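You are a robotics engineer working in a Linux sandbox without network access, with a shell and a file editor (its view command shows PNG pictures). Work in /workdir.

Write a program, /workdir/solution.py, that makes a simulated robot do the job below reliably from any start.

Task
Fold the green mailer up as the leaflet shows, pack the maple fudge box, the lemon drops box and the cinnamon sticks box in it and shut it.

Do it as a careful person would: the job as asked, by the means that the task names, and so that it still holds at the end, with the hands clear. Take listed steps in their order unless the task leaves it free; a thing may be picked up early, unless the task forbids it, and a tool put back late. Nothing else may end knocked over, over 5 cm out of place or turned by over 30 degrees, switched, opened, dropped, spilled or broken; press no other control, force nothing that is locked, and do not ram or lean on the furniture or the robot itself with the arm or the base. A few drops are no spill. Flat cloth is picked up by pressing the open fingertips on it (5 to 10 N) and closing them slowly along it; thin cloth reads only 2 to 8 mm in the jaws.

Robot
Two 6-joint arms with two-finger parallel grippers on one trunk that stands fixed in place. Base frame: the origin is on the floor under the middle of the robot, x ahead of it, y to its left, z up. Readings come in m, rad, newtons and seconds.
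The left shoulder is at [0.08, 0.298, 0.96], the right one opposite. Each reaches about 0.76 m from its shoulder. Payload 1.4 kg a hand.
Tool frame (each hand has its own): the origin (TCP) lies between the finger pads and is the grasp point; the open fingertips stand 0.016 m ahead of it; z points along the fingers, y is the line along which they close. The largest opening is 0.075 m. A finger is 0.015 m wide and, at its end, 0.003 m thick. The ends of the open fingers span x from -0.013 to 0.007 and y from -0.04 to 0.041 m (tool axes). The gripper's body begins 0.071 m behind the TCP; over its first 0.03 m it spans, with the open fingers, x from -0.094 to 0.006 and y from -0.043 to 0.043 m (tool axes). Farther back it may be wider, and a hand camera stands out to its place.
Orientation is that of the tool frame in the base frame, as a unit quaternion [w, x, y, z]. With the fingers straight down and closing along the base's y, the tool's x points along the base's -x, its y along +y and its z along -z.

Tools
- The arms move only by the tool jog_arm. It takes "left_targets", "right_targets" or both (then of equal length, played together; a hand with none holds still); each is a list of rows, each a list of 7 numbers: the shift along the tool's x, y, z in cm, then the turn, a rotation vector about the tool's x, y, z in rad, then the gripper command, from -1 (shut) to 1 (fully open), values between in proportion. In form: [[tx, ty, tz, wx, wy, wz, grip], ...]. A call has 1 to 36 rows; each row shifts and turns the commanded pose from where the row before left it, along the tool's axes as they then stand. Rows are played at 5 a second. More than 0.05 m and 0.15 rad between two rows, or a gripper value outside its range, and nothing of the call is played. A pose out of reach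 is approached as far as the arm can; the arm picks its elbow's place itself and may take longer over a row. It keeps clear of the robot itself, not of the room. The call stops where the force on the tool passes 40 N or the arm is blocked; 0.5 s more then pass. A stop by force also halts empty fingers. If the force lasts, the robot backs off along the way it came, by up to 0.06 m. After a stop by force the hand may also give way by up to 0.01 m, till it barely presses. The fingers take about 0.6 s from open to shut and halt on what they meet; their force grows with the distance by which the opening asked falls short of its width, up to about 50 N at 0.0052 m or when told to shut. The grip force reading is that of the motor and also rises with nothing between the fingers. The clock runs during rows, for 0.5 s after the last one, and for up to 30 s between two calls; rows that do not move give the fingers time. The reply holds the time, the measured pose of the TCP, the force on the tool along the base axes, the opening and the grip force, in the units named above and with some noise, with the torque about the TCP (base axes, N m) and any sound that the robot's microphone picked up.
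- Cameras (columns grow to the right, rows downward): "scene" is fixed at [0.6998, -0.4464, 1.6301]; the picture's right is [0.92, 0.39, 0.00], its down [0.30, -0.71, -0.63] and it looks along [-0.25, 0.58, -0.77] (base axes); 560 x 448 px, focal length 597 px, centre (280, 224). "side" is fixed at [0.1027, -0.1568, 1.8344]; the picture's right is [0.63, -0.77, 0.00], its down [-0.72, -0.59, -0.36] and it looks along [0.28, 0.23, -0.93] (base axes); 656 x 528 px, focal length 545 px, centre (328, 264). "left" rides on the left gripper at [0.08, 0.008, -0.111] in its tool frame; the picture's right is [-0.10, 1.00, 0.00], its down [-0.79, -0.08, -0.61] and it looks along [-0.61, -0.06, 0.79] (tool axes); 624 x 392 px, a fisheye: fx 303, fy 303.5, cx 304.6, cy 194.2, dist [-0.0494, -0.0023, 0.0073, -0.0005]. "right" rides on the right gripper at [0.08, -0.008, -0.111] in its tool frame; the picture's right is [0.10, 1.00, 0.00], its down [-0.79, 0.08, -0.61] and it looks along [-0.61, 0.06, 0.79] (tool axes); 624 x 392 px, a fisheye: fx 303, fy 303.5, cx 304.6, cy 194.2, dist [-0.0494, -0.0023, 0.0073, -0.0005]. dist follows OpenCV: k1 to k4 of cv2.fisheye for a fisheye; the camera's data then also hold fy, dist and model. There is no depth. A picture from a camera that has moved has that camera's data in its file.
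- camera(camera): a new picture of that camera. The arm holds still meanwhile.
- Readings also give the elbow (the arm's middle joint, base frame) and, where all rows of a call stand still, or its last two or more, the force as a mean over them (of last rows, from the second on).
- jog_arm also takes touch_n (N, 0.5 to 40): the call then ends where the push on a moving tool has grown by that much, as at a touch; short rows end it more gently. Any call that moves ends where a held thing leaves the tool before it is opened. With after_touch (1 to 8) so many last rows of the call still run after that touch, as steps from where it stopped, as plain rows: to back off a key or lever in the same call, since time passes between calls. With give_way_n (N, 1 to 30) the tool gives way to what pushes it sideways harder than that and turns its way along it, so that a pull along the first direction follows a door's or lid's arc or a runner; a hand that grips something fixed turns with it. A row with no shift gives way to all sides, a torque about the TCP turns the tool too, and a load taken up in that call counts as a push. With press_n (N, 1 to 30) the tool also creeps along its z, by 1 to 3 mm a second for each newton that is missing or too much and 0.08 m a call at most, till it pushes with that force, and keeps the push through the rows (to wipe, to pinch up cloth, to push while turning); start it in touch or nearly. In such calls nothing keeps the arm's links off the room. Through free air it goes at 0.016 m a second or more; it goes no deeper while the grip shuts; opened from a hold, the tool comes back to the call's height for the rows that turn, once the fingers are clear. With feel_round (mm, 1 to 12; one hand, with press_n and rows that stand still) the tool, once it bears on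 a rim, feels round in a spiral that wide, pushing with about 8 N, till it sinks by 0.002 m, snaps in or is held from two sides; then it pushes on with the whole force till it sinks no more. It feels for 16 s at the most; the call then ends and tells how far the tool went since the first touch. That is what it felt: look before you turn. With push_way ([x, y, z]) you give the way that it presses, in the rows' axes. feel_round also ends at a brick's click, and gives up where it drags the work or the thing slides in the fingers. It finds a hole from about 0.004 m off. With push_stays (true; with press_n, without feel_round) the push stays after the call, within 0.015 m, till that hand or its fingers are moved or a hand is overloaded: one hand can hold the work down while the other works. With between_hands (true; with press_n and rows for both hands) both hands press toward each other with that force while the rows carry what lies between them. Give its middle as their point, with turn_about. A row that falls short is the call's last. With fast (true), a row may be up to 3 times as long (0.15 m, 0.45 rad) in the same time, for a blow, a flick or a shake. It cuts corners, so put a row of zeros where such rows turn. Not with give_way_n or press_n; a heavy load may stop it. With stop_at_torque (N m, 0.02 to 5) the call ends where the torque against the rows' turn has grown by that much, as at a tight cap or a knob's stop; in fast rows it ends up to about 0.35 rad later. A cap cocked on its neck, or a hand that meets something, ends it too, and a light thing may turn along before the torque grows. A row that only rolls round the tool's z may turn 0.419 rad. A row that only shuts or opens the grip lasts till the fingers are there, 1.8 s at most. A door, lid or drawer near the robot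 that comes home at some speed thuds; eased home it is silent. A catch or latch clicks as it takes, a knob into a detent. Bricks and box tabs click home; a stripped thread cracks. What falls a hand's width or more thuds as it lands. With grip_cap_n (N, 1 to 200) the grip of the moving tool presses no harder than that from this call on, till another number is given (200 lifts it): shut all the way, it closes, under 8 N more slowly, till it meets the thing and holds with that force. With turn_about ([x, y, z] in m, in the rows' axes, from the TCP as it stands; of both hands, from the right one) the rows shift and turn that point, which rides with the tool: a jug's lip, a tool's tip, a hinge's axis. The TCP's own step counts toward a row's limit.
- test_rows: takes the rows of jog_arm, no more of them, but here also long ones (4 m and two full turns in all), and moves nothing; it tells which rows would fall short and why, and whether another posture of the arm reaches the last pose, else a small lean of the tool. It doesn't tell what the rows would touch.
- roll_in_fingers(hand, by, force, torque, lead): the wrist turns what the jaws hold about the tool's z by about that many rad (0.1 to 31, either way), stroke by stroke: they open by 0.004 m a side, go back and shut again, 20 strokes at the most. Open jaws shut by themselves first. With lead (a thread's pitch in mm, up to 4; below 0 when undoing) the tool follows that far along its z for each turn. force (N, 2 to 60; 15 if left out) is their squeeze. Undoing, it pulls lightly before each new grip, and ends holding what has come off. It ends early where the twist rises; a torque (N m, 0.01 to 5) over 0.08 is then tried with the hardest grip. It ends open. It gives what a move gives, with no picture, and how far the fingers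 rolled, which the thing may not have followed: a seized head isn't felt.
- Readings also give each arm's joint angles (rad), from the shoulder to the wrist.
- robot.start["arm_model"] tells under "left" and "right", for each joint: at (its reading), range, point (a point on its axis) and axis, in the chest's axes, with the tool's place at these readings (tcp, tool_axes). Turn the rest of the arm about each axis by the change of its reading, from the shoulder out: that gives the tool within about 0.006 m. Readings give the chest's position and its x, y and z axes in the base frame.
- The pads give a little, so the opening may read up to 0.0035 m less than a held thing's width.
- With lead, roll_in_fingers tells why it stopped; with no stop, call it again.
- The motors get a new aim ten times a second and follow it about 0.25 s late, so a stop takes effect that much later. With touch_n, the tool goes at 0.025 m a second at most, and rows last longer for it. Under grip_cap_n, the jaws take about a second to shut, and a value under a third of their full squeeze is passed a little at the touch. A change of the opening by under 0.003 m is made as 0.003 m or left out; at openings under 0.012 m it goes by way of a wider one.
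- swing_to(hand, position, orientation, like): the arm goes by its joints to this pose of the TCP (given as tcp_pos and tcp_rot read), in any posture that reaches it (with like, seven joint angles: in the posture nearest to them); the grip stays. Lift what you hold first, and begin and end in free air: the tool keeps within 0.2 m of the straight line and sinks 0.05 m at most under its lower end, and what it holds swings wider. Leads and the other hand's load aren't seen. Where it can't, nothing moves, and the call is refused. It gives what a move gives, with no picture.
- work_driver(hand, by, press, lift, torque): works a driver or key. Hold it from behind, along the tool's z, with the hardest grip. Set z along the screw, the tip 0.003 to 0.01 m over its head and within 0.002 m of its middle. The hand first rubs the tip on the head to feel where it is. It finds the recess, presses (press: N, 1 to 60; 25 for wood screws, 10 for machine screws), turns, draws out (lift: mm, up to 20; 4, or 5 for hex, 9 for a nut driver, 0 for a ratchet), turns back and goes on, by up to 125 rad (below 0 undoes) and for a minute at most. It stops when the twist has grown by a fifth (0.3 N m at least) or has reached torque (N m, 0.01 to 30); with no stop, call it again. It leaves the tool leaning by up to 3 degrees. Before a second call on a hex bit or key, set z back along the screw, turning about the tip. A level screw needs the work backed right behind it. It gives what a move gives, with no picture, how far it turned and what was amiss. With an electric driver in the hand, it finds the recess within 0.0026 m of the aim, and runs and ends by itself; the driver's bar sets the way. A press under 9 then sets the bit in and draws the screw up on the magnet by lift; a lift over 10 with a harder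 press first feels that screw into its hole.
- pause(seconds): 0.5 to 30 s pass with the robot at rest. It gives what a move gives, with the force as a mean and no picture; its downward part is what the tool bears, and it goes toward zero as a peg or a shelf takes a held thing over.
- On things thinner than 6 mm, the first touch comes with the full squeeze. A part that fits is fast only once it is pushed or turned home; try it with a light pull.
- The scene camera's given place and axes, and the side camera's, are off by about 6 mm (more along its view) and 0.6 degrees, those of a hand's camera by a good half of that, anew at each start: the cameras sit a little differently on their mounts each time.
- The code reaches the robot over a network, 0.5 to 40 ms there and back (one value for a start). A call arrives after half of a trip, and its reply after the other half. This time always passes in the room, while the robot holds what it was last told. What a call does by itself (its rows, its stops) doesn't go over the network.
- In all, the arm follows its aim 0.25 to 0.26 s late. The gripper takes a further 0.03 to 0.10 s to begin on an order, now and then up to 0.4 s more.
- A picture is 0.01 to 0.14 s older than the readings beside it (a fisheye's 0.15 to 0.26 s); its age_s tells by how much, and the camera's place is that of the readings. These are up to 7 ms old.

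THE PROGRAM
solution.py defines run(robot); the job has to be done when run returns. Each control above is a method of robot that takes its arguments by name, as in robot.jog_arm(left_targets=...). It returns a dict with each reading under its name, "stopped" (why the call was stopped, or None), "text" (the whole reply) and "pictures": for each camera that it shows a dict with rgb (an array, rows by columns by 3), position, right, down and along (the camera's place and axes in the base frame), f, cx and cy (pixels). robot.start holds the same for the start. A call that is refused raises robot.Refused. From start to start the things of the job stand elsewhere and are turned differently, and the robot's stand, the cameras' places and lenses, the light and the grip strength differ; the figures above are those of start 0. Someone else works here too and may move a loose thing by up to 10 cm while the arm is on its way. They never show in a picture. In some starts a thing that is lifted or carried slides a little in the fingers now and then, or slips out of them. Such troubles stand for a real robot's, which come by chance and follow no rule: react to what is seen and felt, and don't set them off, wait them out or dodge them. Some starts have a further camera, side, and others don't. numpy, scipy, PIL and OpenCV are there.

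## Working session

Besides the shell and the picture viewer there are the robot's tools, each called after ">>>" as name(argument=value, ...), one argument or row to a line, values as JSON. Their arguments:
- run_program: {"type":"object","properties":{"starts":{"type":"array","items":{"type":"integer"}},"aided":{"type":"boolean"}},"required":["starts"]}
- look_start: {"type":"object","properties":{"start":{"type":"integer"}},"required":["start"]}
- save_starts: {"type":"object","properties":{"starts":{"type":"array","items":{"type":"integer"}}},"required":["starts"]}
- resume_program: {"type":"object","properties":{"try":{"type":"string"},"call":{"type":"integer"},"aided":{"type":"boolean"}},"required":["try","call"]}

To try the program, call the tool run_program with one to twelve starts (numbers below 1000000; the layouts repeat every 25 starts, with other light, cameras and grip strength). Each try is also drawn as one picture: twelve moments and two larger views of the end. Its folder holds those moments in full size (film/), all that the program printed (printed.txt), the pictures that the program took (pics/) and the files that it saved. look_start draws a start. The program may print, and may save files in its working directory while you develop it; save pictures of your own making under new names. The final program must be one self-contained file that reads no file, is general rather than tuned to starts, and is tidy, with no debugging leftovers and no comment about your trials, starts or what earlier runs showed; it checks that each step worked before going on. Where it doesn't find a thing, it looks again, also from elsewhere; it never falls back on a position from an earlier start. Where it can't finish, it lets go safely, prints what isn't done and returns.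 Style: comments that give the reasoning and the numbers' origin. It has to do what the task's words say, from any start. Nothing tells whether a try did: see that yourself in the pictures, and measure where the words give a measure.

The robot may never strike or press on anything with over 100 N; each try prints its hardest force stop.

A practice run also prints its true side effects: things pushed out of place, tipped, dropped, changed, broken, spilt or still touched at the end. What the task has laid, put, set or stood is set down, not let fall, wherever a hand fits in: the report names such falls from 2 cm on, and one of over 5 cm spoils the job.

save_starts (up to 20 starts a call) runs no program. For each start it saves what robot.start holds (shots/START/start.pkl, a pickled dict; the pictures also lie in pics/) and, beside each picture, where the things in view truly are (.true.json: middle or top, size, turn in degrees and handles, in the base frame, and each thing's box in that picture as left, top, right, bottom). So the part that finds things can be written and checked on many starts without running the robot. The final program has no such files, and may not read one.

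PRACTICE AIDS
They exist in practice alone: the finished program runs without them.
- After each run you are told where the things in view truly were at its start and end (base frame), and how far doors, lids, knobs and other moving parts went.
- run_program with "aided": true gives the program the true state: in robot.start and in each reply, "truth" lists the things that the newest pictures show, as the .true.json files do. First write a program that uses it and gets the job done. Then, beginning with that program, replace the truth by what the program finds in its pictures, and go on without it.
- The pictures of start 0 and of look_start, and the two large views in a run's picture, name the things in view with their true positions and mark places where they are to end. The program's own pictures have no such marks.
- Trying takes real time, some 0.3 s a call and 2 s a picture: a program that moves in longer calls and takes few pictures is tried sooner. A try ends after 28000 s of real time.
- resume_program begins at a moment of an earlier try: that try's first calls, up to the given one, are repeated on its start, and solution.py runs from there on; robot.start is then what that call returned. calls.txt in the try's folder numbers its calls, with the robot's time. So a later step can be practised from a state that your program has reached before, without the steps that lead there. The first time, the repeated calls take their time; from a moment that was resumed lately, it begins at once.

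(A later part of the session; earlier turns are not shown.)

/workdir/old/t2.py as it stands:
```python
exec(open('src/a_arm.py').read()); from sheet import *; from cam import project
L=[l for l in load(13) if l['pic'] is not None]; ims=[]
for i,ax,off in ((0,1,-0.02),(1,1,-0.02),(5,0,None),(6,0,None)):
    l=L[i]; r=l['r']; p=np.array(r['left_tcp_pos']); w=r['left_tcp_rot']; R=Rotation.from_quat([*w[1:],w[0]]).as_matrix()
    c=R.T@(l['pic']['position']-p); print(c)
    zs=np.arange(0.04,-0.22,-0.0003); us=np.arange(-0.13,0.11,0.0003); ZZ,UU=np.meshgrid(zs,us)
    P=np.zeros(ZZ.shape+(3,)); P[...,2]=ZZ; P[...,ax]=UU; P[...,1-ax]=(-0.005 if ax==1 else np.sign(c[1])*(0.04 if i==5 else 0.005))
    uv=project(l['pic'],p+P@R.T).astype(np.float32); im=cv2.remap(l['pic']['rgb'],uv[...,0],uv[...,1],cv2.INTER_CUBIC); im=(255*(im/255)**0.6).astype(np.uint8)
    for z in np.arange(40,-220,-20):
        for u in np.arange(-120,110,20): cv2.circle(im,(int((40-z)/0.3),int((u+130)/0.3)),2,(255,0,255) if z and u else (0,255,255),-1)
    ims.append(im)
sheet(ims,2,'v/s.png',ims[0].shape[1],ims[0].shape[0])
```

```bash
cd /workdir && cat src/h_jobs.py src/i_pack.py src/j_shut.py
```

```text
# ------------------------------------------------------- the folding strokes
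# A crease keeps two thirds of what it was bent beyond 16 degrees, once it has been held
# there for a few seconds. So a wall that is to stand upright is folded nearly flat.
def kept(peak):
    return 0.665 * (peak - 16)


def peak_for(rest):
    return rest / 0.665 + 16


SHUT_TIP = TIP * Z
PINCH_ROLL = 50


def from_upright(options):
    return np.arccos(np.clip(-options[:, 2, 2], -1, 1)) / DEG


def finger_tips(options, way):
    """Tool points on the tip of that finger which lies in a given direction."""
    return np.sign(options[:, :, 1] @ way)[:, None] * Y + TIP * Z


def lowest_corner(options):
    return 0.005 * np.clip(-20 * options[:, 2, :1], -1, 1) * X


def pinch_jobs(m, name, spots, touch, roll=PINCH_ROLL):
    """One fingertip stands on a crease, the other takes the panel's edge; the hand then rolls about the crease."""
    way, hinge = m.way(name), m.hinge(name)
    options = turn(-hinge * 2.3 * DEG) @ family(way, (-8, 0, 8), [0])    # the outer tip is lower by the card's thickness
    tips = finger_tips(options, -way) + lowest_corner(options)
    jobs = []
    for x, y in spots:
        anchor = m.at(x, y, 3)
        rolled = [Step(anchor, 0.068, m.bent({name: a}), touch, swing=turn(hinge * a * DEG), force=-Z) for a in (0, roll / 2, roll)]
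        away = Step(anchor + 0.03 * Z - 0.02 * way, FULL_OPEN, m.bent({name: kept(roll)}), swing=rolled[-1].swing)
        jobs.append(Job([Step(anchor + 0.025 * Z, FULL_OPEN, m), *rolled, away], options, tips, 0.0003 * np.abs(options[:, :, 2] @ hinge) / DEG))
    return jobs


LEVEL_TIPS = np.concatenate([family(turn(a * DEG * Z) @ X, range(-40, 41, 10), [0]) for a in range(0, 180, 15)])


def press_jobs(m, spots, opening=0.07):
    """Both fingertips press a flat part of the card on the table."""
    flat = [name for name in PANELS if m.face(name)[2] > 0.99 and m.on(name, *1000 * PANELS[name].middle)[2] < TABLE + 0.008]
    tips = SHUT_TIP + lowest_corner(LEVEL_TIPS)
    return [Job([Step(m.at(x, y, 30), opening, m), Step(m.at(x, y, 3), opening, m, (*flat, 'table'), force=-Z)],
                LEVEL_TIPS, tips, 0.00005 * from_upright(LEVEL_TIPS) + 0.004 * (opening == 0)) for x, y in spots]


def hold_jobs(m, s):
    """The far end of a side strip is out of the other hand's way."""
    return press_jobs(m.bent({'inner L': 0, 'inner R': 0, 'top L': 0, 'top R': 0}), [(s * 200, 0), (s * 190, 15)])


def pushing(m, name, x, y, opening=0.0, touch=(), **more):
    """The fingertip on a panel's outer face, but never in the table."""
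    point = np.maximum(m.on(name, x, y, -1.5), [-9, -9, TABLE + 0.006])
    return Step(point, opening, m, (name, 'table', *touch), (PANELS[name], *m.frames[name]), **more)


def gripping(m, name, x, y, opening=CARD, **more):
    """The jaws on both faces of a panel; the options are given as on the flat blank."""
    return Step(m.on(name, x, y), opening, m, (name,), swing=m.frames[name][0], shut=opening == CARD, **more)


def back_jobs(m, peak):
    """The lid covers the back wall from behind, so a wing serves as the handle that swings both over."""
    jobs, now = [], m.angle('back')
    for (side, s), (first, last) in itertools.product(SIDES.items(), ((20, -12), (35, -20))):
        wing = 'wing ' + side

        def at(a, bend, opening=CARD, **more):
            return gripping(m.bent({'back': a, 'lid': np.interp(a, [now, 60], [m.angle('lid'), -20]), wing: bend}), wing, s * 130, 193, opening, **more)
        start, end = at(now, first, 0.07).but(mailer=m), gripping(m.bent({'back': kept(peak)}), wing, s * 130, 193, 0.07)
        arc = [at(a, np.interp(a, [50, 120], [first, last])) for a in np.linspace(now, peak, 9)]
        steps = [start.but(back=0.05, touch=()), start, *arc, at((peak + kept(peak)) / 2, last / 2), end.but(opening=CARD, shut=True), end, end.but(back=0.05)]
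        options = np.array([tool_axes(turn(s * a * DEG * Z) @ (-s * X), way * Z) for a in range(-10, 51, 10) for way in (1, -1)])
        jobs.append(Job(steps, options, 0 * Z, 0.0001 * (first - 20)))
    return jobs


def lid_jobs(m, peak, slope=92):
    """From above, the grip on a wing can bear down hard enough to fold the back wall nearly flat."""
    jobs, now, rest = [], m.angle('back'), kept(peak)
    for side, s in SIDES.items():
        wing = 'wing ' + side

        def at(a, opening=CARD, force=0):
            return gripping(m.bent({'back': a, 'lid': slope - a, wing: 0}), wing, s * 104, 210, opening, force=-force * unit([s * 0.15, 0, 1]))
        start = at(now, 0.07).but(point=m.on(wing, s * 104, 210), mailer=m)
        arc = [at(a, force=np.interp(a, [95, peak], [0, 12])) for a in np.linspace(now, peak, 8)]
        after = m.bent({'back': rest, 'lid': -kept(peak - slope)})
        end = at(rest, 0.07).but(point=at(rest).point + 0.012 * Y, mailer=after)
        steps = [start.but(back=0.04, touch=()), start, start.but(opening=CARD, shut=True), *arc, at((peak + rest) / 2, force=6), at(rest), end,
                 end.but(point=end.point + s * 0.03 * X, back=0.03, touch=())]
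        options = np.array([tool_axes(turn(s * a * DEG * Z) @ (-s * X), way * Z) for a in range(55, 81, 5) for way in (1, -1)])
        jobs.append(Job(steps, options, 0 * Z, 0.01 * np.abs(options[:, 0, 2])))
    return jobs


def hand_axes(along, camera, s=1):
    """An orientation given for the mailer's right side by the way of the fingers and of the camera; s = -1 mirrors it."""
    along, camera = np.array([along, camera]) * [s, 1, 1]
    return tool_axes(along, np.cross(along, camera))


LEANS = np.array([turn(np.array(v) * 9 * DEG) for v in itertools.product((0, -1, 1), repeat=3)])


def push_job(m, name, peak, keys, spare=16, opening=0.0, touch=(), gives=None):
    """A fingertip pushes a panel over from its outer face and lets it come back.

    Keys give, for some angles of the panel, the spot on it and the hand's orientation; gives, how far its parent yields there."""
    now, rest = m.angle(name), kept(peak)
    angles, xs, ys, axes = zip(*keys)
    orientation = Slerp(angles, Rotation.from_matrix(axes))

    def shape(a, yielded):
        parent = PANELS[name].parent
        return m.bent({name: a, parent: m.angle(parent) + (0 if gives is None else np.interp(yielded, angles, gives))})

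    def at(a, yielded=-90):
        return pushing(shape(a, yielded), name, np.interp(a, angles, xs), np.interp(a, angles, ys), opening, touch,
                       swing=orientation(np.clip(a, angles[0], angles[-1])).as_matrix())
    start, end = at(now - spare).but(mailer=m, touch=touch), at(rest - spare, rest).but(mailer=shape(rest, rest), touch=touch)
    arc = [at(a, a) for a in np.linspace(now, peak, 2 + int((peak - now) / 20))]
    steps = [start.but(back=0.045), start, *arc, at((peak + rest) / 2, rest), at(rest, rest), end, end.but(back=0.045)]
    tip = SHUT_TIP - np.sign(axes[0][:, 1] @ m.face(name)) * Y
    return Job(steps, LEANS, tip, 0.008 * Rotation.from_matrix(LEANS).magnitude(), tip_first=arc[-1:])


def front_jobs(m, peak):
    return [push_job(m, 'front', peak, [(a, s * 68, -112, hand_axes([-0.12, 0.1, -0.98], X, s)) for a in (0, 180)]) for s in SIDES.values()]


def ear_jobs(m, name, peak):
    """At first an ear is pushed low down: a higher push tips its wall in, and the ear then jams on the flat strip."""
    s, touch = SIDES[name[-1]], ('floor', 'table', 'outer ' + name[-1])
    if name.startswith('front'):
        keys = [(-50, 85, [-0.3, 0, -0.95]), (-10, 67, [-0.45, 0.3, -0.84]), (60, 67, [-0.55, 0.3, -0.78]), (110, 88, [-0.62, 0.1, -0.78]),
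                (150, 88, [-0.65, -0.13, -0.75])]
        return [push_job(m, name, peak, [(a, s * 129, -y, hand_axes(along, s * X, s)) for a, y, along in keys], 20, 0.0, touch)]
    # the wing hangs over a back ear: one finger of the open hand reaches in under it
    keys = [(-50, 85, [-0.54, -0.11, -0.83], [-0.72, -0.42, 0.53]), (-10, 67, [-0.38, -0.15, -0.91], [-0.88, -0.22, 0.4]),
            (60, 67, [-0.38, -0.1, -0.92], [-0.88, -0.22, 0.4]), (110, 88, [-0.32, 0.3, -0.9], [-0.8, -0.58, 0.1]),
            (150, 88, [-0.26, 0.59, -0.77], [-0.65, -0.69, -0.31])]
    return [push_job(m, name, peak, [(a, s * 129, y, hand_axes(along, camera, s)) for a, y, along, camera in keys], 20, 0.05, touch)]


def nudge_jobs(m, wall):
    """Brings a wall back against the stop that its ears make, from wherever friction has left it."""
    if wall == 'front':
        name, spot, axes = wall, (-60, -112), hand_axes([0.05, 0.1, -1], X)
        states = [{wall: a} for a in (m.angle(wall) - 14, 88, 99)]
    else:
        name, spot, axes = 'wing L', (-130, 185), hand_axes([0.3, 0.1, -0.95], [0.6, -0.8, 0.1])
        states = [{wall: a, 'lid': m.angle('lid') + b} for a, b in ((m.angle(wall) - 8, -5), (88, 4), (91, 22))]
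    start, *arc = (pushing(m.bent(state), name, *spot, swing=axes) for state in states)
    start = start.but(mailer=m, touch=())
    return [Job([start.but(back=0.04), start, *arc, start, start.but(back=0.04)], LEANS, SHUT_TIP, 0.008 * Rotation.from_matrix(LEANS).magnitude())]


def strip_jobs(m, side, low=7):
    """One finger raises a side strip and tips its inner wall over; the other then comes down outside the outer wall."""
    s, (outer, top, inner) = SIDES[side], (f'{part} {side}' for part in ('outer', 'top', 'inner'))
    ears, strip = {f'{wall} ear {side}': 90 for wall in ('front', 'back')}, (outer, top, inner)
    now, jobs = m.angle(inner) + m.angle(top), []
    options = family(X, range(-30, 31, 10), [0])
    tips = finger_tips(options, -s * X)
    for y, tilt in itertools.product((-15, 0, 15), (0, 12)):
        arc = []
        for a, b, r, opening, lean in ((12, 40, 222, 0, 42), (28, 44, 219, 0, 38), (55, 46, 212, 0.035, 28), (80, 48, 206, FULL_OPEN, 12), (91, 52, 204, FULL_OPEN, tilt / 2),
                                       (91, 75, 204, FULL_OPEN, 0), (91, 100, 207, FULL_OPEN, 0), (90, 125, 212, FULL_OPEN, 0), (89, 140, 215, 0.06, 0),
                                       (89, 158, 212, 0.048, 0), (90, 176, 208, 0.036, 0), (90, 180, 205, WALL, 0)):
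            bent = m.bent({**ears, outer: a, top: b / 2, inner: b / 2})
            arc.append(pushing(bent, inner, s * r, y, opening, (*strip, *ears), swing=turn(s * Y * max(lean, tilt) * DEG)))
        # the fingertip goes in under the inner wall's edge, clear of the table, on which it would jam
        wedge = [Step(m.at(s * x, y, z), 0, m.bent({inner: b, top: 0}), ('table', inner), None, arc[0].swing)
                 for x, z, b in ((256, low, now), (234, low, max(now, 25)), (222, 14, 40), (214, 32, 55))]
        steps = [Step(wedge[0].point + 0.04 * Z, 0, m, swing=arc[0].swing), *wedge, *arc,
                 Step(arc[-1].point + [-s * 0.01, 0, 0.065], 0.03, arc[-1].mailer)]
        jobs.append(Job(steps, options, tips, 0.00005 * from_upright(options) + 0.002 * (tilt > 0)))
    return jobs


def wall_jobs(m, side):
    """The jaws take a finished side wall from above: the mailer's best handle."""
    strip = [f'{part} {side}' for part in ('outer', 'top', 'inner', 'front ear', 'back ear')]
    options = family(X, range(-40, 41, 10), [0])
    jobs = []
    for y in (0, -25, -40):
        down = Step(m.at(SIDES[side] * 90, y, 50), WALL, m, strip, force=-Z, shut=True)
        around = down.but(opening=0.035, force=0 * Z, shut=False)
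        jobs.append(Job([around.but(point=down.point + 0.06 * Z, touch=()), around, down], options, 0 * Z, 0.00005 * from_upright(options)))
    return jobs


# ----------------------------------------------------------------- packing
# The three boxes, in the task's order (length, width, m). They only fit as a stack.
BOXES = {'maple fudge': (0.115, 0.052), 'lemon drops': (0.100, 0.054), 'cinnamon sticks': (0.108, 0.045)}
BOX_HEIGHT = 0.016
STACK_AT = np.array([0, -0.002, 0])    # a little to the front, so that the hand clears the lid
GRIP_HEIGHT = 0.006    # of the fingertips over a box's underside; any lower, and the hand meets the mailer's walls


def box_grips():
    """Grips across a box's width, as orientations, tool points (the middle of its underside) and costs."""
    options, along = family(Y, range(-60, 61, 5), [0]), np.array([0, -12, 12, -22, 22, -32, 32]) / 1000
    options, along = np.repeat(options, len(along), 0), np.tile(along, len(options))
    lowest = finger_points(0 * options[:, 0], options, 0)[..., 2].min(-1)
    tcp = along[:, None] * X + (GRIP_HEIGHT - lowest)[:, None] * Z
    return options, -np.einsum('nji,nj->ni', options, tcp), 0.1 * np.abs(along) + 0.00004 * from_upright(options)


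GRIPS = box_grips()


class Box:
    def __init__(self, name):
        self.name, (self.length, self.width) = name, BOXES[name]
        self.place, self.bottom = None, None
        self.half = np.array([self.length, self.width, 0]) / 2
        self.points = np.array([self.half * [x, y, 0] + z * Z for x in (-1, -0.5, 0, 0.5, 1) for y in (-1, 1) for z in (0, BOX_HEIGHT)])

    def block(self):
        return np.r_[self.place[:2], self.bottom], axes_of(self.place), -self.half, self.half + BOX_HEIGHT * Z


def set_job(bottom):
    """Taking a box from a level top, or putting it there."""
    low = Step(bottom * Z, FULL_OPEN, None, ('table',))
    return Job([low.but(point=low.point + 0.05 * Z), low], *GRIPS)


def stack_job(m, box, level):
    low = Step(STACK_AT + (TABLE + CARD + level * BOX_HEIGHT) * Z, box.width + 0.006 + 0.004 * level, m, ('front', 'back', 'floor', 'table'))
    return Job([low.but(point=STACK_AT + (TABLE + 0.095) * Z), low.but(point=STACK_AT + (TABLE + 0.06) * Z), low], *GRIPS)


def grip_stroke(job, hand, grip, score, place):
    return Stroke(job, hand, np.flatnonzero(job.kept == grip)[0], score, place)


def plan_transfer(room, mailer, box, level):
    """Strokes that take a box and put it down: in the mailer if one grip suits both ends, else where such a grip can take it again."""
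    fetch, stack, table = set_job(box.bottom), stack_job(mailer.placed(), box, level), set_job(TABLE)
    ends, around = np.array([box.place, box.place + np.pi * Z]), room.with_mailer(mailer)
    fetching = {hand: offered_ranks(fetch, around, hand, ends) for hand in HANDS}
    stacking = {hand: offered_ranks(stack, room, hand, mailer.place) for hand in HANDS}
    score, hand, end, grip = max((both.max(), hand, *np.unravel_index(both.argmax(), both.shape))
                                 for hand in HANDS for both in [np.minimum(fetching[hand], stacking[hand])])
    if score > -0.002:
        return grip_stroke(fetch, hand, grip, score, ends[end]), grip_stroke(stack, hand, grip, score, mailer.place), True
    enough = min(0.001, max(ranks.max() for ranks in fetching.values()) - 0.002)
    if enough < -1 or max(ranks.max() for ranks in stacking.values()) < 0:
        return None
    for spot in around.free_spots(box):
        if min(np.linalg.norm(spot[:2] - base[:2]) for base in BASE.values()) > 0.5:    # the reach of an upright hand
            continue
        both = np.array([spot, spot + np.pi * Z])
        there = {hand: offered_ranks(table, around, hand, both) for hand in HANDS}
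        if max(np.minimum(there[hand], stacking[hand]).max() for hand in HANDS) < 0:
            continue
        for hand in HANDS:
            scores = np.minimum(fetching[hand][:, None], there[hand])
            if scores.max() > enough:
                end, way, grip = np.unravel_index(scores.argmax(), scores.shape)
                return grip_stroke(fetch, hand, grip, scores.max(), ends[end]), grip_stroke(table, hand, grip, scores.max(), both[way]), False


# ---------------------------------------------------------------- shutting
def tuck_jobs(m, peak, lean=-62):
    """The jaws take the tuck flap by its edge and fold it; the lid goes back meanwhile, which spares the wrist."""
    jobs, now = [], m.angle('lid')
    for across, first in itertools.product((-75, -60, -45, -30, 30, 45, 60, 75), (10, 35)):
        x, y = np.sign(across) * min(1.5 * abs(across), 30 + abs(across) / 2, 62), np.interp(abs(across), [0, 60, 90], [287, 282, 272])

        def at(a, lid, opening=CARD):
            return gripping(m.bent({'tuck': a, 'lid': lid}), 'tuck', x, y, opening)
        start, end = at(first, now, 0.06).but(point=m.on('tuck', x, y), mailer=m), at(kept(peak), -kept(-lean), 0.06)
        arc = [at(a, np.interp(a, [first, peak], [now, lean])) for a in np.linspace(first, peak, 7)]
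        steps = [start.but(back=0.045, touch=()), start, start.but(opening=CARD, shut=True), *arc,
                 at((peak + kept(peak)) / 2, (lean - kept(-lean)) / 2), end.but(opening=CARD, shut=True), end, end.but(back=0.045)]
        options = np.array([tool_axes(turn(-across * DEG * Z) @ -Y, way * Z) for way in (1, -1)])
        jobs.append(Job(steps, options, 0 * Z, 0.00005 * first))
    return jobs


def wing_jobs(m, side, peak):
    """Pushed near its lower outer corner, a wing folds sooner than the lid, once that has come upright."""
    s, jobs, upright = SIDES[side], [], -m.angle('lid')
    for lean, camera in itertools.product((55, 72), (Z, Z - Y, -Y, Z + Y)):
        keys = [(a, s * 130, 187, hand_axes([-np.sin(lean * DEG), forward, -np.cos(lean * DEG)], camera, s))
                for a, forward in ((0, -0.25), (14, -0.2), (50, -0.1), (90, 0.05), (140, 0.3))]
        jobs.append(push_job(m, 'wing ' + side, peak, keys, 20, gives=upright + np.array([-upright, 0, 4, 0, -8])))
    return jobs


def front_wall_jobs(m):
    options, jobs = family(Y, range(-50, 51, 10), [0]), []
    for x in (-50, 50):
        down = Step(m.at(x, -56.6, 62), CARD, m, ('front',), force=-Z, shut=True)
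        around = down.but(opening=0.03, force=0 * Z, shut=False)
        jobs.append(Job([around.but(point=down.point + 0.05 * Z, touch=()), around, down], options, 0 * Z, 0.00005 * from_upright(options)))
    return jobs


def handle_jobs(m):
    return wall_jobs(m, 'L') + wall_jobs(m, 'R') + front_wall_jobs(m)


def lid_push_jobs(m, peak):
    """The straight side of the shut fingers pushes the lid's far crease forward."""
    def at(a):
        return pushing(m.bent({'lid': a}), 'lid', 0, 215, touch=('tuck',))
    now, options = m.angle('lid'), family(X, range(-30, 31, 10), [0])
    start, end = at(now - 8).but(mailer=m, touch=()), at(kept(peak) - 8).but(mailer=m.bent({'lid': kept(peak)}), touch=())
    arc = [at(a) for a in np.linspace(now, peak, 2 + int((peak - now) / 8))]
    steps = [start.but(back=0.04), start, *arc, at((peak + kept(peak)) / 2), at(kept(peak)), end, end.but(back=0.04)]
    return [Job(steps, options, SHUT_TIP, 0.00005 * from_upright(options))]
```

```bash
cd /workdir && cat src/dbg.py lib.py feas.py t2.py; for i in 24 25 26 27 28 29 30 31; do echo "## e$i"; cat src/e$i.py; done
```

```text
import pickle
np.set_printoptions(precision=3, suppress=True, linewidth=200, formatter={'float':lambda v:f'{v:.4g}' if abs(v)>1e-4 else '0'})
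LOG=[]; PREV={}
class Spy:
    def __init__(s,robot): s.robot=robot; s.start=robot.start; s.Refused=robot.Refused; s.last=robot.start; s.truth={}; s.note(robot.start); s.n=0; s.keys=set()
    def note(s,r):
        for t in r.get('truth') or []: s.truth[t['name']]=t
    def __getattr__(s,k):
        f=getattr(s.robot,k)
        def g(**kw):
            r=f(**kw); s.note(r); s.n+=1
            for a in r:
                if a not in s.start and a not in s.keys and a not in('taken','left_mean force','right_mean force') and not any(x in a for x in('allow a turn','stopped in','out of reach','stops so far')): print('  KEY',s.n,a[:60],str(r[a])[:80]); s.keys.update([a] if 'mean' in a or a in('stopped','text') else [])
            if 'left_tcp_pos' in r: s.last={a:b for a,b in r.items() if a not in('pictures','truth','text')}
            LOG.append(dict(call=k,n=s.n,kw=kw if k=='camera' else None,r=s.last,truth=dict(s.truth),fresh=[t['name'] for t in r.get('truth') or []],pic=r['pictures'][kw['camera']] if k=='camera' else None,text=r.get('text','')[-300:] if k!='camera' else ''))
            return r
        return g
    def ang(s): return {k[13:]:t['now'] for k,t in s.truth.items() if 'now' in t and abs(t['now'])>0.3}
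    def frame(s):
        m=s.truth['green mailer']; return np.array([*m['centre'][:2],0.75]),turn([0,0,m['yaw']*DEG])
def savelog(): pickle.dump(LOG,open('log.pkl','wb'))
def tname(n):
    s={'L':'left ','R':'right '}.get(n[-1],''); n=n[:-2] if s else n
    return 'green mailer '+s+{'front':'front wall','back':'back wall','tuck':'tuck flap','wing':'lid wing','outer':'outer wall','top':'wall top','inner':'inner wall'}.get(n,n)
def true_mailer(tr,fresh=None):
    m=tr['green mailer']; st=np.zeros(6+len(CREASES)); st[:2]=m['centre'][:2]; st[5]=m['yaw']*DEG
    for n in CREASES:
        if tname(n) in tr: st[INDEX[n]]=tr[tname(n)]['now']*DEG
    if fresh:
        ax=turn(st[5]*Z); get=lambda n,k:np.array(tr[tname(n)][k]); has=lambda n:tname(n) in fresh
        def el(n,sg):
            a=ax.T@get(n,'axis')*(-SIDES[n[-1]]); a=a*sg; return np.arctan2(a[2],a[1]*sg)
        for wall,sg in(('back',1),('front',-1)):
            for sd in 'LR':
                if not has(wall) and has(f'{wall} ear {sd}'): st[INDEX[wall]]=el(f'{wall} ear {sd}',sg)
        if not(has('back') or has('back ear L') or has('back ear R')) and has('lid'):
            a=ax.T@(get('lid','pivot')-[*st[:2],TABLE+.0015]); st[INDEX['back']]=np.arctan2(a[2],a[1]-.0566)
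        for sd in 'LR':
            if not has('lid') and has('wing '+sd): st[INDEX['lid']]=(el('wing '+sd,1)+1)%(2*np.pi)-1-st[INDEX['back']]
        for n in ('front','back','lid'):
            if not has(n): tr[tname(n)]={**tr.get(tname(n),{}),'now':round(st[INDEX[n]]/DEG,1)}
        M=Mailer(st); A=[];B=[]
        for n in CREASES:
            if tname(n) in fresh:
                P=PANELS[n]; R,t=M.frames[n]; v=t+R@(P.crease+P.axis*dot(P.middle-P.crease,P.axis))
                if n[:-2] in('outer','top','inner') or n in('front','back','lid','tuck'): A.append(v[:2]-st[:2]); B.append(np.array(tr[tname(n)]['pivot'][:2])-st[:2])
        if A:
            A=np.array(A);B=np.array(B); st[5]+=np.sum(A[:,0]*B[:,1]-A[:,1]*B[:,0])/(np.sum(A*A)+0.004)
    return Mailer(st)
def tm(robot): return true_mailer(robot.truth,LOG[-1]['fresh'] if LOG else [t['name'] for t in robot.start.get('truth') or []])
def angs(robot):
    t=tm(robot); fr=LOG[-1]['fresh'] if LOG else []; ab=lambda n:n.replace('front ear ','fe').replace('back ear ','be').replace(' ','')
    ch=[n for n in CREASES if abs(t.angle(n)-PREV.get(n,0))>1.5]; PREV.update({n:t.angle(n) for n in ch})
    return ' '.join(f"{ab(n)}{'=' if tname(n) in fr else '~'}{t.angle(n):.0f}" for n in ch)+(f" TILT{robot.truth['green mailer']['tilt']}" if robot.truth['green mailer']['tilt']>1 else '')
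def cmp(w,tag=''):
    t=tm(w.robot); m=w.mailer; fr=LOG[-1]['fresh']
    print(tag,'n',w.robot.n,'pose err',((m.state[:2]-t.state[:2])*1000).round(1),round((m.yaw-t.yaw)/DEG,1),{n:(round(t.angle(n),1),round(m.angle(n),1)) for n in CREASES if tname(n) in fr and abs(m.angle(n)-t.angle(n))>1.5})
def sync(w,pose=True):
    t=tm(w.robot)
    fr=LOG[-1]['fresh'] if LOG else [x['name'] for x in w.robot.start.get('truth') or []]
    for n in CREASES: w.eyes.expect({n:t.angle(n)},0.5 if tname(n) in fr else 4)
    if pose:
        for k,s in ((0,0.0007),(1,0.0007),(5,0.003)): w.eyes.reset(k,t.state[k],s)
def loc(w,p): m=w.mailer; return (m.axes.T@(p-m.origin)*1000).round(1)
def calib(w):
    sync(w); aid_room(w)
    for h in HANDS: w.park(h)
    w.look('scene','side')
    for h in HANDS:
        m=w.mailer
        w.view_from(h,m.at(0,60,0),[0.2,0.23],lambda s:0.015*(1+s[:,2]),aim=-0.1)
        v=w.views([h]); ok=w.eyes.fit_fingers(v[0]); st,sp,e,f=w.eyes.fit(v); w.eyes.accept(st,sp); print(h,ok,e.sum(),f.sum(),w.eyes.left)
        for x,y in ((-110,-60),(110,-60)):
            w.view_from(h,m.at(x,y,0),[0.2,0.25]); e,f=w.look(h); print(h,e.sum(),f.sum(),w.eyes.left,w.arms[h].error*1000)
        w.park(h)
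    cmp(w)
def _note(w,tag,stroke,step):
    A=w.arms[stroke.hand]; ax=turn(stroke.place[2]*Z); t=tm(w.robot); m=w.mailer
    print(f'{w.robot.n} {tag}: off',(-ax.T@w.miss(stroke,step)*1000).round(0),*(['rot',ro.round(0)] if np.abs(ro:=ax.T@turn_of(A.pose()[1]@stroke.pose(step)[1].T)/DEG).max()>2.5 else []),*(['w',round(A.width*1000,1)] if A.width>0.0005 else []),'F',(ax.T@A.load).round(0),*(['Ft',ft.round(0)] if np.abs(ft:=ax.T@np.linalg.solve(jacobian(stroke.hand,A.q_read).T,A.trim*STIFFNESS)[:3]).max()>2.5 else []),angs(w.robot),*(['moved',mv.round(0)] if np.abs(mv:=np.r_[loc(w,t.origin)[:2],(t.yaw-m.yaw)/DEG]).max()>1.5 else []),)
Worker.note=_note
def true_box(tr,n):
    b=Box(n); t=tr[n+' box']; b.place=np.array([*t['centre'][:2],t['yaw']*DEG]); b.bottom=t['centre'][2]-0.008; return b
def aid_room(w):
    l=w.robot.truth['lemon drops box']; o=np.array([*l['centre'][:2],TABLE]); R=turn(l['yaw']*DEG*Z); r=w.room
    r.blocks['board']=(o,R,np.array([-.078,-.133,0]),np.array([.078,.133,.016]))
    for n in BOXES: r.blocks[n]=true_box(w.robot.truth,n).block()
    r.blocks['leaflet']=(o+R@[0,.28,0],R@turn(-28*DEG*X),np.array([-.66,0,0]),np.array([.02,.1,.34]))
    r.edge=(o+R@[0,-.19,0],R@Y)
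def pick(w,jobs,holds=None,hands=HANDS):
    s,a,b=best_pair(w.room,jobs,holds,w.mailer.place,hands)
    print('pick',round(s*1000,1),[len(j.options) for j in jobs],*[(x.hand,x.R[:,2].round(2),x.R[:,0].round(2),(x.steps[1].point*1000).round(0)[:2]) for x in (a,b) if x])
    if a is None: raise Failed('no stroke')
    return a,b
def trace(w,S,steps,pace=0.008,tag='s',**k):
    for i,s in enumerate(steps):
        w.follow(S,[s],pace,**k); w.note(f'{tag}{i}',S,s)
def snap(w,*c):
    for n in c or ('scene',): w.picture(n)
def ckpt(w,name,**extra):
    d=dict(arms={h:dict(a.__dict__) for h,a in w.arms.items()},eyes={k:v for k,v in w.eyes.__dict__.items() if k!='arms'},room=dict(w.room.__dict__),truth=w.robot.truth,n=w.robot.n,extra=extra,
           w={k:v for k,v in w.__dict__.items() if k not in('robot','arms','eyes','room','reply','seen')})
    pickle.dump(d,open(f'ck_{name}.pkl','wb')); print('CKPT',name,'call',w.robot.n)
CK=None
def restore(w):
    import base64
    d=pickle.loads(base64.b64decode(CK))
    w.cameras=CAMERAS
    for h,a in w.arms.items(): a.__dict__.update(d['arms'][h])
    w.eyes.__dict__.update(d['eyes']); w.room.__dict__.update(d['room']); w.__dict__.update(d['w']); w.robot.truth={**d['truth'],**w.robot.truth}; w.robot.n=d['n']
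    return d['extra']
def run(robot):
    robot=Spy(robot); w=Worker(robot)
    try: main(w)
    except Failed as e: print('FAILED',e)
    finally: savelog()
def held(w,H,S):
    if H is not None: w.let_go(H)
    w.park(S[1].hand); w.park(S[0].hand); w.hold(S[1]); w.note('hold',S[1],S[1].steps[1]); sync(w); return S
def saveH(H): return (H.hand,H.R,H.tip,H.shift,H.place,H.steps[1].point)
def loadH(w,d):
    m=w.mailer.placed(); job=press_jobs(m.bent({n:0 for n in CREASES}),[d[5][:2]*1000])[0]; H=Stroke(job,d[0],0,0.01,d[4]); H.R,H.tip,H.shift=d[1:4]; return H
def solo(w,jobs,hand):
    S=best_strokes(w.room,jobs,hand,w.mailer.place,w.bulk(other(hand)))
    if not S: raise Failed(f'no stroke {[len(j.options) for j in jobs]}')
    S=S[0]; print('solo',round(S.score*1000,1),[len(j.options) for j in jobs],S.hand,S.R[:,2].round(2),S.R[:,0].round(2)); return S
def saveS(S):
    return dict(hand=S.hand,R=S.R,tip=S.tip,shift=S.shift,place=S.place,score=S.score,steps=[{**vars(s),'mailer':s.mailer.state,'against':None} for s in S.steps])
def loadS(d):
    S=Stroke.__new__(Stroke); S.__dict__.update(d); S.steps=[Step(**{**s,'mailer':Mailer(s['mailer'])}) for s in d['steps']]; return S
VERBOSE=False
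def need(ok):
    if not ok: raise Failed('need')
import glob as _g
for _f in sorted(_g.glob('/workdir/src/[a-w]_*.py'))+['/workdir/src/dbg.py']: exec(compile(open(_f).read(),_f,'exec'))
from tt import truth,start
from sheet import load,sheet
def overlay(view,M,k=2):
    im=cv2.resize(view.data['rgb'],None,fx=k,fy=k,interpolation=cv2.INTER_CUBIC); e=Edges(view,M)
    for u,f in zip(e.pixels,e.free): cv2.circle(im,(int((u[0]+.5)*k),int((u[1]+.5)*k)),1,(255,0,255) if f else (255,255,0),-1)
    return im
_JI=Job.__init__
def _ji(self,steps,options,tips,*a,**k):
    self.all=(options,np.broadcast_to(tips,(len(options),3))); _JI(self,steps,options,tips,*a,**k)
Job.__init__=_ji
def why(job,n=3):
    O,T=job.all; S=np.array([hand_room(*s.pose(O,T),s.opening,s.mailer,s.touch) for s in job.steps]); print('best per step',(S.max(1)*1000).round(0))
    for k in np.argsort(-S.min(0))[:n]:
        print(' z',O[k][:,2].round(2),'x',O[k][:,0].round(2),(S[:,k]*1000).round(0))
        s=job.steps[S[:,k].argmin()]; p,R=s.pose(O[k],T[k]); c=p+HAND_BALLS[:,:3]@R.T; f=finger_points(p,R,s.opening)
        out={}
        for nme in PANELS:
            a=(s.mailer.gap(c,[nme])-HAND_BALLS[:,3]); b=min(s.mailer.gap(f,[nme]).min(),finger_gap((s.mailer.rims([nme])-p)@R,s.opening).min())
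            if a.min()<0.008: out[nme+' ball%d'%a.argmin()]=round(a.min()*1000)
            if b<0.004: out[nme]=round(b*1000)
        print('   ',out,'table',round((f[:,2].min()-TABLE)*1000),round(((c[:,2]-HAND_BALLS[:,3]).min()-TABLE)*1000))
def reach(job,r,hand,P,n=2,rest=None):
    "per step: joint room (rad) and clearance (mm) of the best options"
    Q=np.array([inverse(hand,*to_room(P,p,R)) for p,R in job.poses]); J=joint_room(Q)
    C=np.array([r.clearance(hand,q,s.opening,rest,s.mailer,P) for q,s in zip(Q,job.steps)])
    for k in np.argsort(-C.min(0))[:n]:
        i=C[:,k].argmin(); print(hand,'z',job.options[k][:,2].round(2),'x',job.options[k][:,0].round(2),(C[:,k]*1000).round(0),'q',Q[i,k].round(2))
from lib import *
import sys,time
def room_of(t):
    l=t['lemon drops box']; o=np.array([*l['centre'][:2],TABLE]); R=turn(l['yaw']*DEG*Z); r=Room()
    r.blocks['board']=(o,R,np.array([-.078,-.133,0]),np.array([.078,.133,.016]))
    for n in BOXES: r.blocks[n]=true_box(t,n).block()
    c=t["green mailer"]; r.cleared=np.array([*c["centre"][:2],c["yaw"]*DEG])
    r.blocks['leaflet']=(o+R@[0,.28,0],R@turn(-28*DEG*X),np.array([-.66,0,0]),np.array([.02,.1,.34]))
    r.edge=(o+R@[0,-.19,0],R@Y); return r
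FLAT=Mailer(np.zeros(6+len(CREASES)))
def grid(i,m=FLAT):
    t=truth(i); r=room_of(t); c=t['green mailer']; p0=np.array([*c['centre'][:2],c['yaw']*DEG])
    P=np.array([p0+[x,y,a*DEG] for x in np.arange(-.18,.19,.03) for y in np.arange(-.18,.19,.03) for a in range(-75,76,15)])
    return r,p0,P[(r.fits(m,P)>0)|(np.abs(P-p0).sum(1)<1e-6)]
def cost(P,p0): return np.hypot(*(P-p0)[:,:2].T)+0.15*np.abs((P-p0)[:,2])
def sc(r,jobs,P,hands=HANDS): return np.max([j.rank(r,h,P).max(1,initial=-1) for j in jobs for h in hands],0)
TRAYM=FLAT.bent({'front':89,'back':89,'lid':-38,**{f'{p} {s}':a for p,a in(('front ear',89.5),('back ear',89.5),('outer',90),('top',79),('inner',101)) for s in 'LR'}})
from feas import *
i=int(sys.argv[1]); r=room_of(truth(i)); [r.blocks.pop(n) for n in BOXES]
MR=TRAYM.bent({'lid':-38}); ML=TRAYM.bent({'lid':-5,'wing R':88}); MT=TRAYM.bent({'lid':-5,'wing R':88,'wing L':88})
def tuck_jobs(m, peak):
    jobs, now = [], m.angle('lid')
    for across, first, lean in itertools.product((-55,-45, -30,-15,0,15, 30, 45,55), (0, 30),(-45,-65)):
        x, y = 0.7*across, 286
        def at(a, lid, opening=CARD):
            return gripping(m.bent({'tuck': a, 'lid': lid}), 'tuck', x, y, opening)
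        start, end = at(first, now, 0.06).but(point=m.on('tuck', x, y), mailer=m), at(kept(peak), -kept(-lean), 0.05)
        arc = [at(a, np.interp(a, [first, peak], [now, lean])) for a in np.linspace(first, peak, 7)]
        steps = [start.but(back=0.045, touch=()), start, start.but(opening=CARD, shut=True), *arc,
                 at((peak + kept(peak)) / 2, (lean - kept(-lean)) / 2), end.but(opening=CARD, shut=True), end, end.but(back=0.045)]
        options = np.array([tool_axes(turn(-across * DEG * Z) @ -Y, way * Z) for way in (1, -1)])
        jobs.append(Job(steps, options, 0 * Z, 0.00005 * first)); jobs[-1].tag=(across,first,lean)
    return jobs
W=[(wing_jobs(MR,'R',140),handle_jobs(MR),['right']),(wing_jobs(ML,'L',140),handle_jobs(ML),['left']),(tuck_jobs(MT,116),handle_jobs(MT),HANDS)]
print([(j.tag,len(j.options)) for j in W[2][0] if j.tag[1:]==(0,-45)])
f=lambda v:f'{v*1000:3.0f}' if v>-1 else '  -'
for yaw in (-100,-85,-70,-55,-40):
  print('yaw',yaw)
  for x in (.34,.38,.42):
    row=''
    for y in eval(sys.argv[2]):
        P=np.array([x,y,yaw*DEG])
        if r.fits(MR,P[None])[0]<0: row+='                     . |'; continue
        row+=' '.join(''.join(f(best_pair(r,J,h,P,hands,2)[0]) for h in (None,H)) for J,H,hands in W)+'   |'
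    print(x,row,flush=True)
## e24
BT=('back ear L','back ear R','wing L','wing R','outer L','outer R','table','back')
def held(w,H,S):
    if H is not None: w.let_go(H)
    w.park(S[1].hand); w.park(S[0].hand); w.hold(S[1]); w.note('hold',S[1],S[1].steps[1]); sync(w); return S
def main(w):
    ex=restore(w)
    job=pinch_jobs(Mailer(np.zeros(6+len(CREASES))),'front',[(-45,-57)],('front','floor','table'))[0]
    S=Stroke(job,'left',0,0.01,None); S.hand,S.R,S.tip,S.shift,_=ex['S']; S.place=w.mailer.place
    w.carry(S,np.linspace(S.place,[0.355,0.225,-90*DEG],14)); sync(w); print(w.mailer.place,angs(w.robot))
    for sd,s in SIDES.items():
        m=w.mailer.placed(); S,_=pick(w,pinch_jobs(m,'inner '+sd,[(s*170.5,0)],('inner '+sd,'top '+sd,'outer '+sd,'table'))); w.pinch(S); sync(w)
    m=w.mailer.placed(); S,_=pick(w,pinch_jobs(m,'back',[(-108,55),(108,55)],BT)); w.pinch(S); sync(w); ckpt(w,'pinched'); m=w.mailer.placed()
    S,H=held(w,None,pick(w,back_jobs(m,128),hold_jobs(m,-1))); w.swing(S); sync(w); w.let_go(H); sync(w); ckpt(w,'swung'); m=w.mailer.placed()
    S,H=held(w,None,pick(w,lid_jobs(m,156),hold_jobs(m,1))); w.swing(S,2.5); sync(w); snap(w); m=w.mailer.placed()
    S,_=pick(w,front_jobs(m,154)[:1],None,['left']); w.push(S,2.5); sync(w); w.let_go(H); sync(w); snap(w); ckpt(w,'walls')
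## e25
def held(w,H,S):
    if H is not None: w.let_go(H)
    w.park(S[1].hand); w.park(S[0].hand); w.hold(S[1]); w.note('hold',S[1],S[1].steps[1]); sync(w); return S
def main(w):
    ex=restore(w); m=w.mailer.placed()
    S,H=held(w,None,pick(w,lid_jobs(m,154),hold_jobs(m,1))); w.swing(S,2.5); sync(w); snap(w); m=w.mailer.placed()
    S,_=pick(w,front_jobs(m,155)[:1],None,['left']); w.push(S,2.5); sync(w); snap(w); ckpt(w,'walls',H=(H.R,H.tip,H.shift,H.place,H.steps[1].point))
    for wall in('back','front'):
        m=w.mailer.placed(); J=ear_jobs(m,wall+' ear L',145); print([len(j.options) for j in J])
        S=best_strokes(w.room,J,'left',m.place*0+w.mailer.place,w.bulk('right'))[0]; w.push(S); sync(w); snap(w)
    w.let_go(H); sync(w); ckpt(w,'earsL')
## e26
def main(w):
    ex=restore(w); H=loadH(w,('right',*ex['H']))
    for wall in('back','front'):
        w.push(solo(w,ear_jobs(w.mailer.placed(),wall+' ear L',152),'left')); sync(w); snap(w)
    ckpt(w,'earsL',H=saveH(H))
    S=solo(w,strip_jobs(w.mailer.placed(),'L'),'left'); w.roll_strip(S); snap(w,'scene','left'); ckpt(w,'shutL',H=saveH(H))
## e27
def main(w):
    ex=restore(w); H=loadH(w,ex['H'])
    S=solo(w,strip_jobs(w.mailer.placed(),'L'),'left'); print(S.steps[1].point); w.roll_strip(S); ckpt(w,'shutL',H=saveH(H))
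    st=S.steps[-2]
    for dz in (3,6,9,12,15):
        w.track(S,[st.but(shut=True,point=st.point-dz*0.001*Z)]); w.note(f'down{dz}',S,st)
    snap(w,'scene','left')
    w.follow(S,[st.but(opening=0.03)],least=4); w.note('open',S,st); w.follow(S,[st.but(opening=0.03,point=st.point+0.01*X),S.steps[-1]]); w.note('off',S,S.steps[-1]); snap(w,'scene','left')
## e28
def main(w):
    ex=restore(w); sync(w)
    P=np.array([.345,.19,-80*DEG]); m=w.mailer.placed()
    _,_,H=best_pair(w.room,strip_jobs(m.bent({'front ear R':87,'back ear R':87}),'R'),wall_jobs(m,'L'),P,['right']); H.place=w.mailer.place
    w.take_wall(H); w.slide(H,np.linspace(H.place,P,6)); sync(w)
    for wall in('back','front'):
        w.push(solo(w,ear_jobs(w.mailer.placed(),wall+' ear R',152),'right')); sync(w); need(w.mailer.angle(wall+' ear R')>75)
    ckpt(w,'earsR',H=saveS(H))
    S=solo(w,strip_jobs(w.mailer.placed(),'R'),'right'); need(w.roll_strip(S)); sync(w); w.park('right'); snap(w); ckpt(w,'tray',H=saveS(H))
## e29
def boxes(w):
    for n in BOXES:
        t=w.robot.truth[n+' box']; print('   ',n[:3],loc(w,np.array(t['centre'])),'yaw',round(t['yaw']-w.mailer.yaw/DEG),'tilt',t['tilt'],end='')
    print()
def main(w):
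    ex=restore(w); H=loadS(ex['H']); aid_room(w); w.room.cleared=np.array([.401,.186,-44*DEG])
    print(joint_room(inverse("left",*to_room(np.array([.36,.27,-54*DEG]),*H.steps[-1].pose(H.R,H.tip))))); w.slide(H,np.linspace(H.place,[.36,.27,-54*DEG],10)); w.leave_wall(H,H.steps[-1]); w.park('left'); snap(w); sync(w); print(w.mailer.place)
    for lv,n in enumerate(BOXES):
        for k in range(2):
            b=true_box(w.robot.truth,n); w.room.blocks.pop(n,None); plan=plan_transfer(w.room,w.mailer,b,lv); need(plan); A,B,done=plan
            print(n,A.hand,from_upright(A.R[None]).round(),A.R.T@Z,(-A.R@A.tip*1000).round(),round(A.score*1000,1),B.place,done)
            need(w.lift_box(A,b)); boxes(w); w.set_box(B,b); boxes(w); w.park(A.hand); snap(w); boxes(w)
            if done: break
    ckpt(w,'packed')
## e30
def main(w):
    global VERBOSE; VERBOSE=True
    ex=restore(w); m=w.mailer.placed()
    S,H=pick(w,tuck_jobs(m,118),wall_jobs(m,'L')+wall_jobs(m,'R'))
    w.take_wall(H); w.bear_down(H,WALL_PRESS); sync(w); w.swing(S); sync(w); snap(w); w.leave_wall(H,H.steps[-1]); w.park(H.hand); sync(w); ckpt(w,'tuck')
    S=solo(w,wing_jobs(w.mailer.placed(),'L',115),'left'); w.push(S); sync(w); w.park('left'); snap(w); ckpt(w,'wingL')
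## e31
def main(w):
    global VERBOSE; VERBOSE=True
    ex=restore(w); w.move_mailer(np.array([.36,.18,-87*DEG])); sync(w); print(w.mailer.place)
    for sd,hand in (('L','left'),('R','right')):
        m=w.mailer.placed(); S,H=pick(w,wing_jobs(m,sd,115),handle_jobs(m),[hand]); w.park(hand)
        w.take_wall(H); w.bear_down(H,6); sync(w); w.push(S); sync(w); w.leave_wall(H,H.steps[-1]); w.park(hand); w.park(H.hand); snap(w); sync(w); ckpt(w,'wing'+sd)
    S=solo(w,lid_push_jobs(w.mailer.placed(),45),'left'); w.push(S); sync(w); w.park('left'); snap(w)
```

```bash
cd /workdir && ls runs/053_start8 runs/053_start8/pics runs/053_start8/film | head -60; ls v; cat sheet.py; cat start0/pics/000_scene.json | head -40; ls shots/8 shots/8/pics
```

```text
runs/053_start8:
calls.txt
ck_wingL.pkl
film
film.png
log.pkl
pics
printed.txt
solution.py

runs/053_start8/film:
00_914s.png
01_914s.png
02_962s.png
03_962s.png
04_1016s.png
05_1016s.png
06_1074s.png
07_1074s.png
08_1077s.png
09_1077s.png
10_1077s.png
11_1077s.png

runs/053_start8/pics:
763_left.json
763_left.png
778_right.json
778_right.png
790_left.json
790_left.png
824_scene.json
824_scene.png
g.png
leaf.png
map.png
map2.png
mosaic.npy
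o.png
pnp.pkl
s.png
scene0.png
scene1.png
side0.png
side1.png
import pickle,sys,numpy as np,cv2,glob
def load(n): return pickle.load(open(glob.glob(f'runs/{int(n):03d}_*/log.pkl')[0],'rb'))
def sheet(ims,cols,out,w=624,h=392):
    ims=[cv2.resize(i,(w,h),interpolation=cv2.INTER_AREA) if i.shape[:2]!=(h,w) else i for i in ims]
    ims+=[np.zeros_like(ims[0])]*(-len(ims)%cols)
    cv2.imwrite(out,np.vstack([np.hstack(ims[r:r+cols]) for r in range(0,len(ims),cols)])[...,::-1])
if __name__=='__main__':
    L=[l for l in load(sys.argv[1]) if l['pic'] is not None]; print([(k,l['kw']['camera']) for k,l in enumerate(L)])
    idx=list(map(int,sys.argv[2:])) or range(len(L))
    sheet([cv2.putText(L[i]['pic']['rgb'].copy(),f"{i}:{L[i]['n']}",(4,20),0,0.6,(255,255,0),2) for i in idx],3 if len(idx)>4 else 2,'v/s.png')
{"position": [0.6998, -0.4464, 1.6301], "right": [0.9198, 0.3924, 0.0], "down": [0.3038, -0.7122, -0.6328], "along": [-0.2483, 0.5821, -0.7743], "f": 596.9, "cx": 280.0, "cy": 224.0, "age_s": 0.072}shots/8:
pics
start.pkl

shots/8/pics:
000_left.json
000_left.png
000_left.true.json
000_right.json
000_right.png
000_right.true.json
000_scene.json
000_scene.png
000_scene.true.json
000_side.json
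000_side.png
000_side.true.json
```

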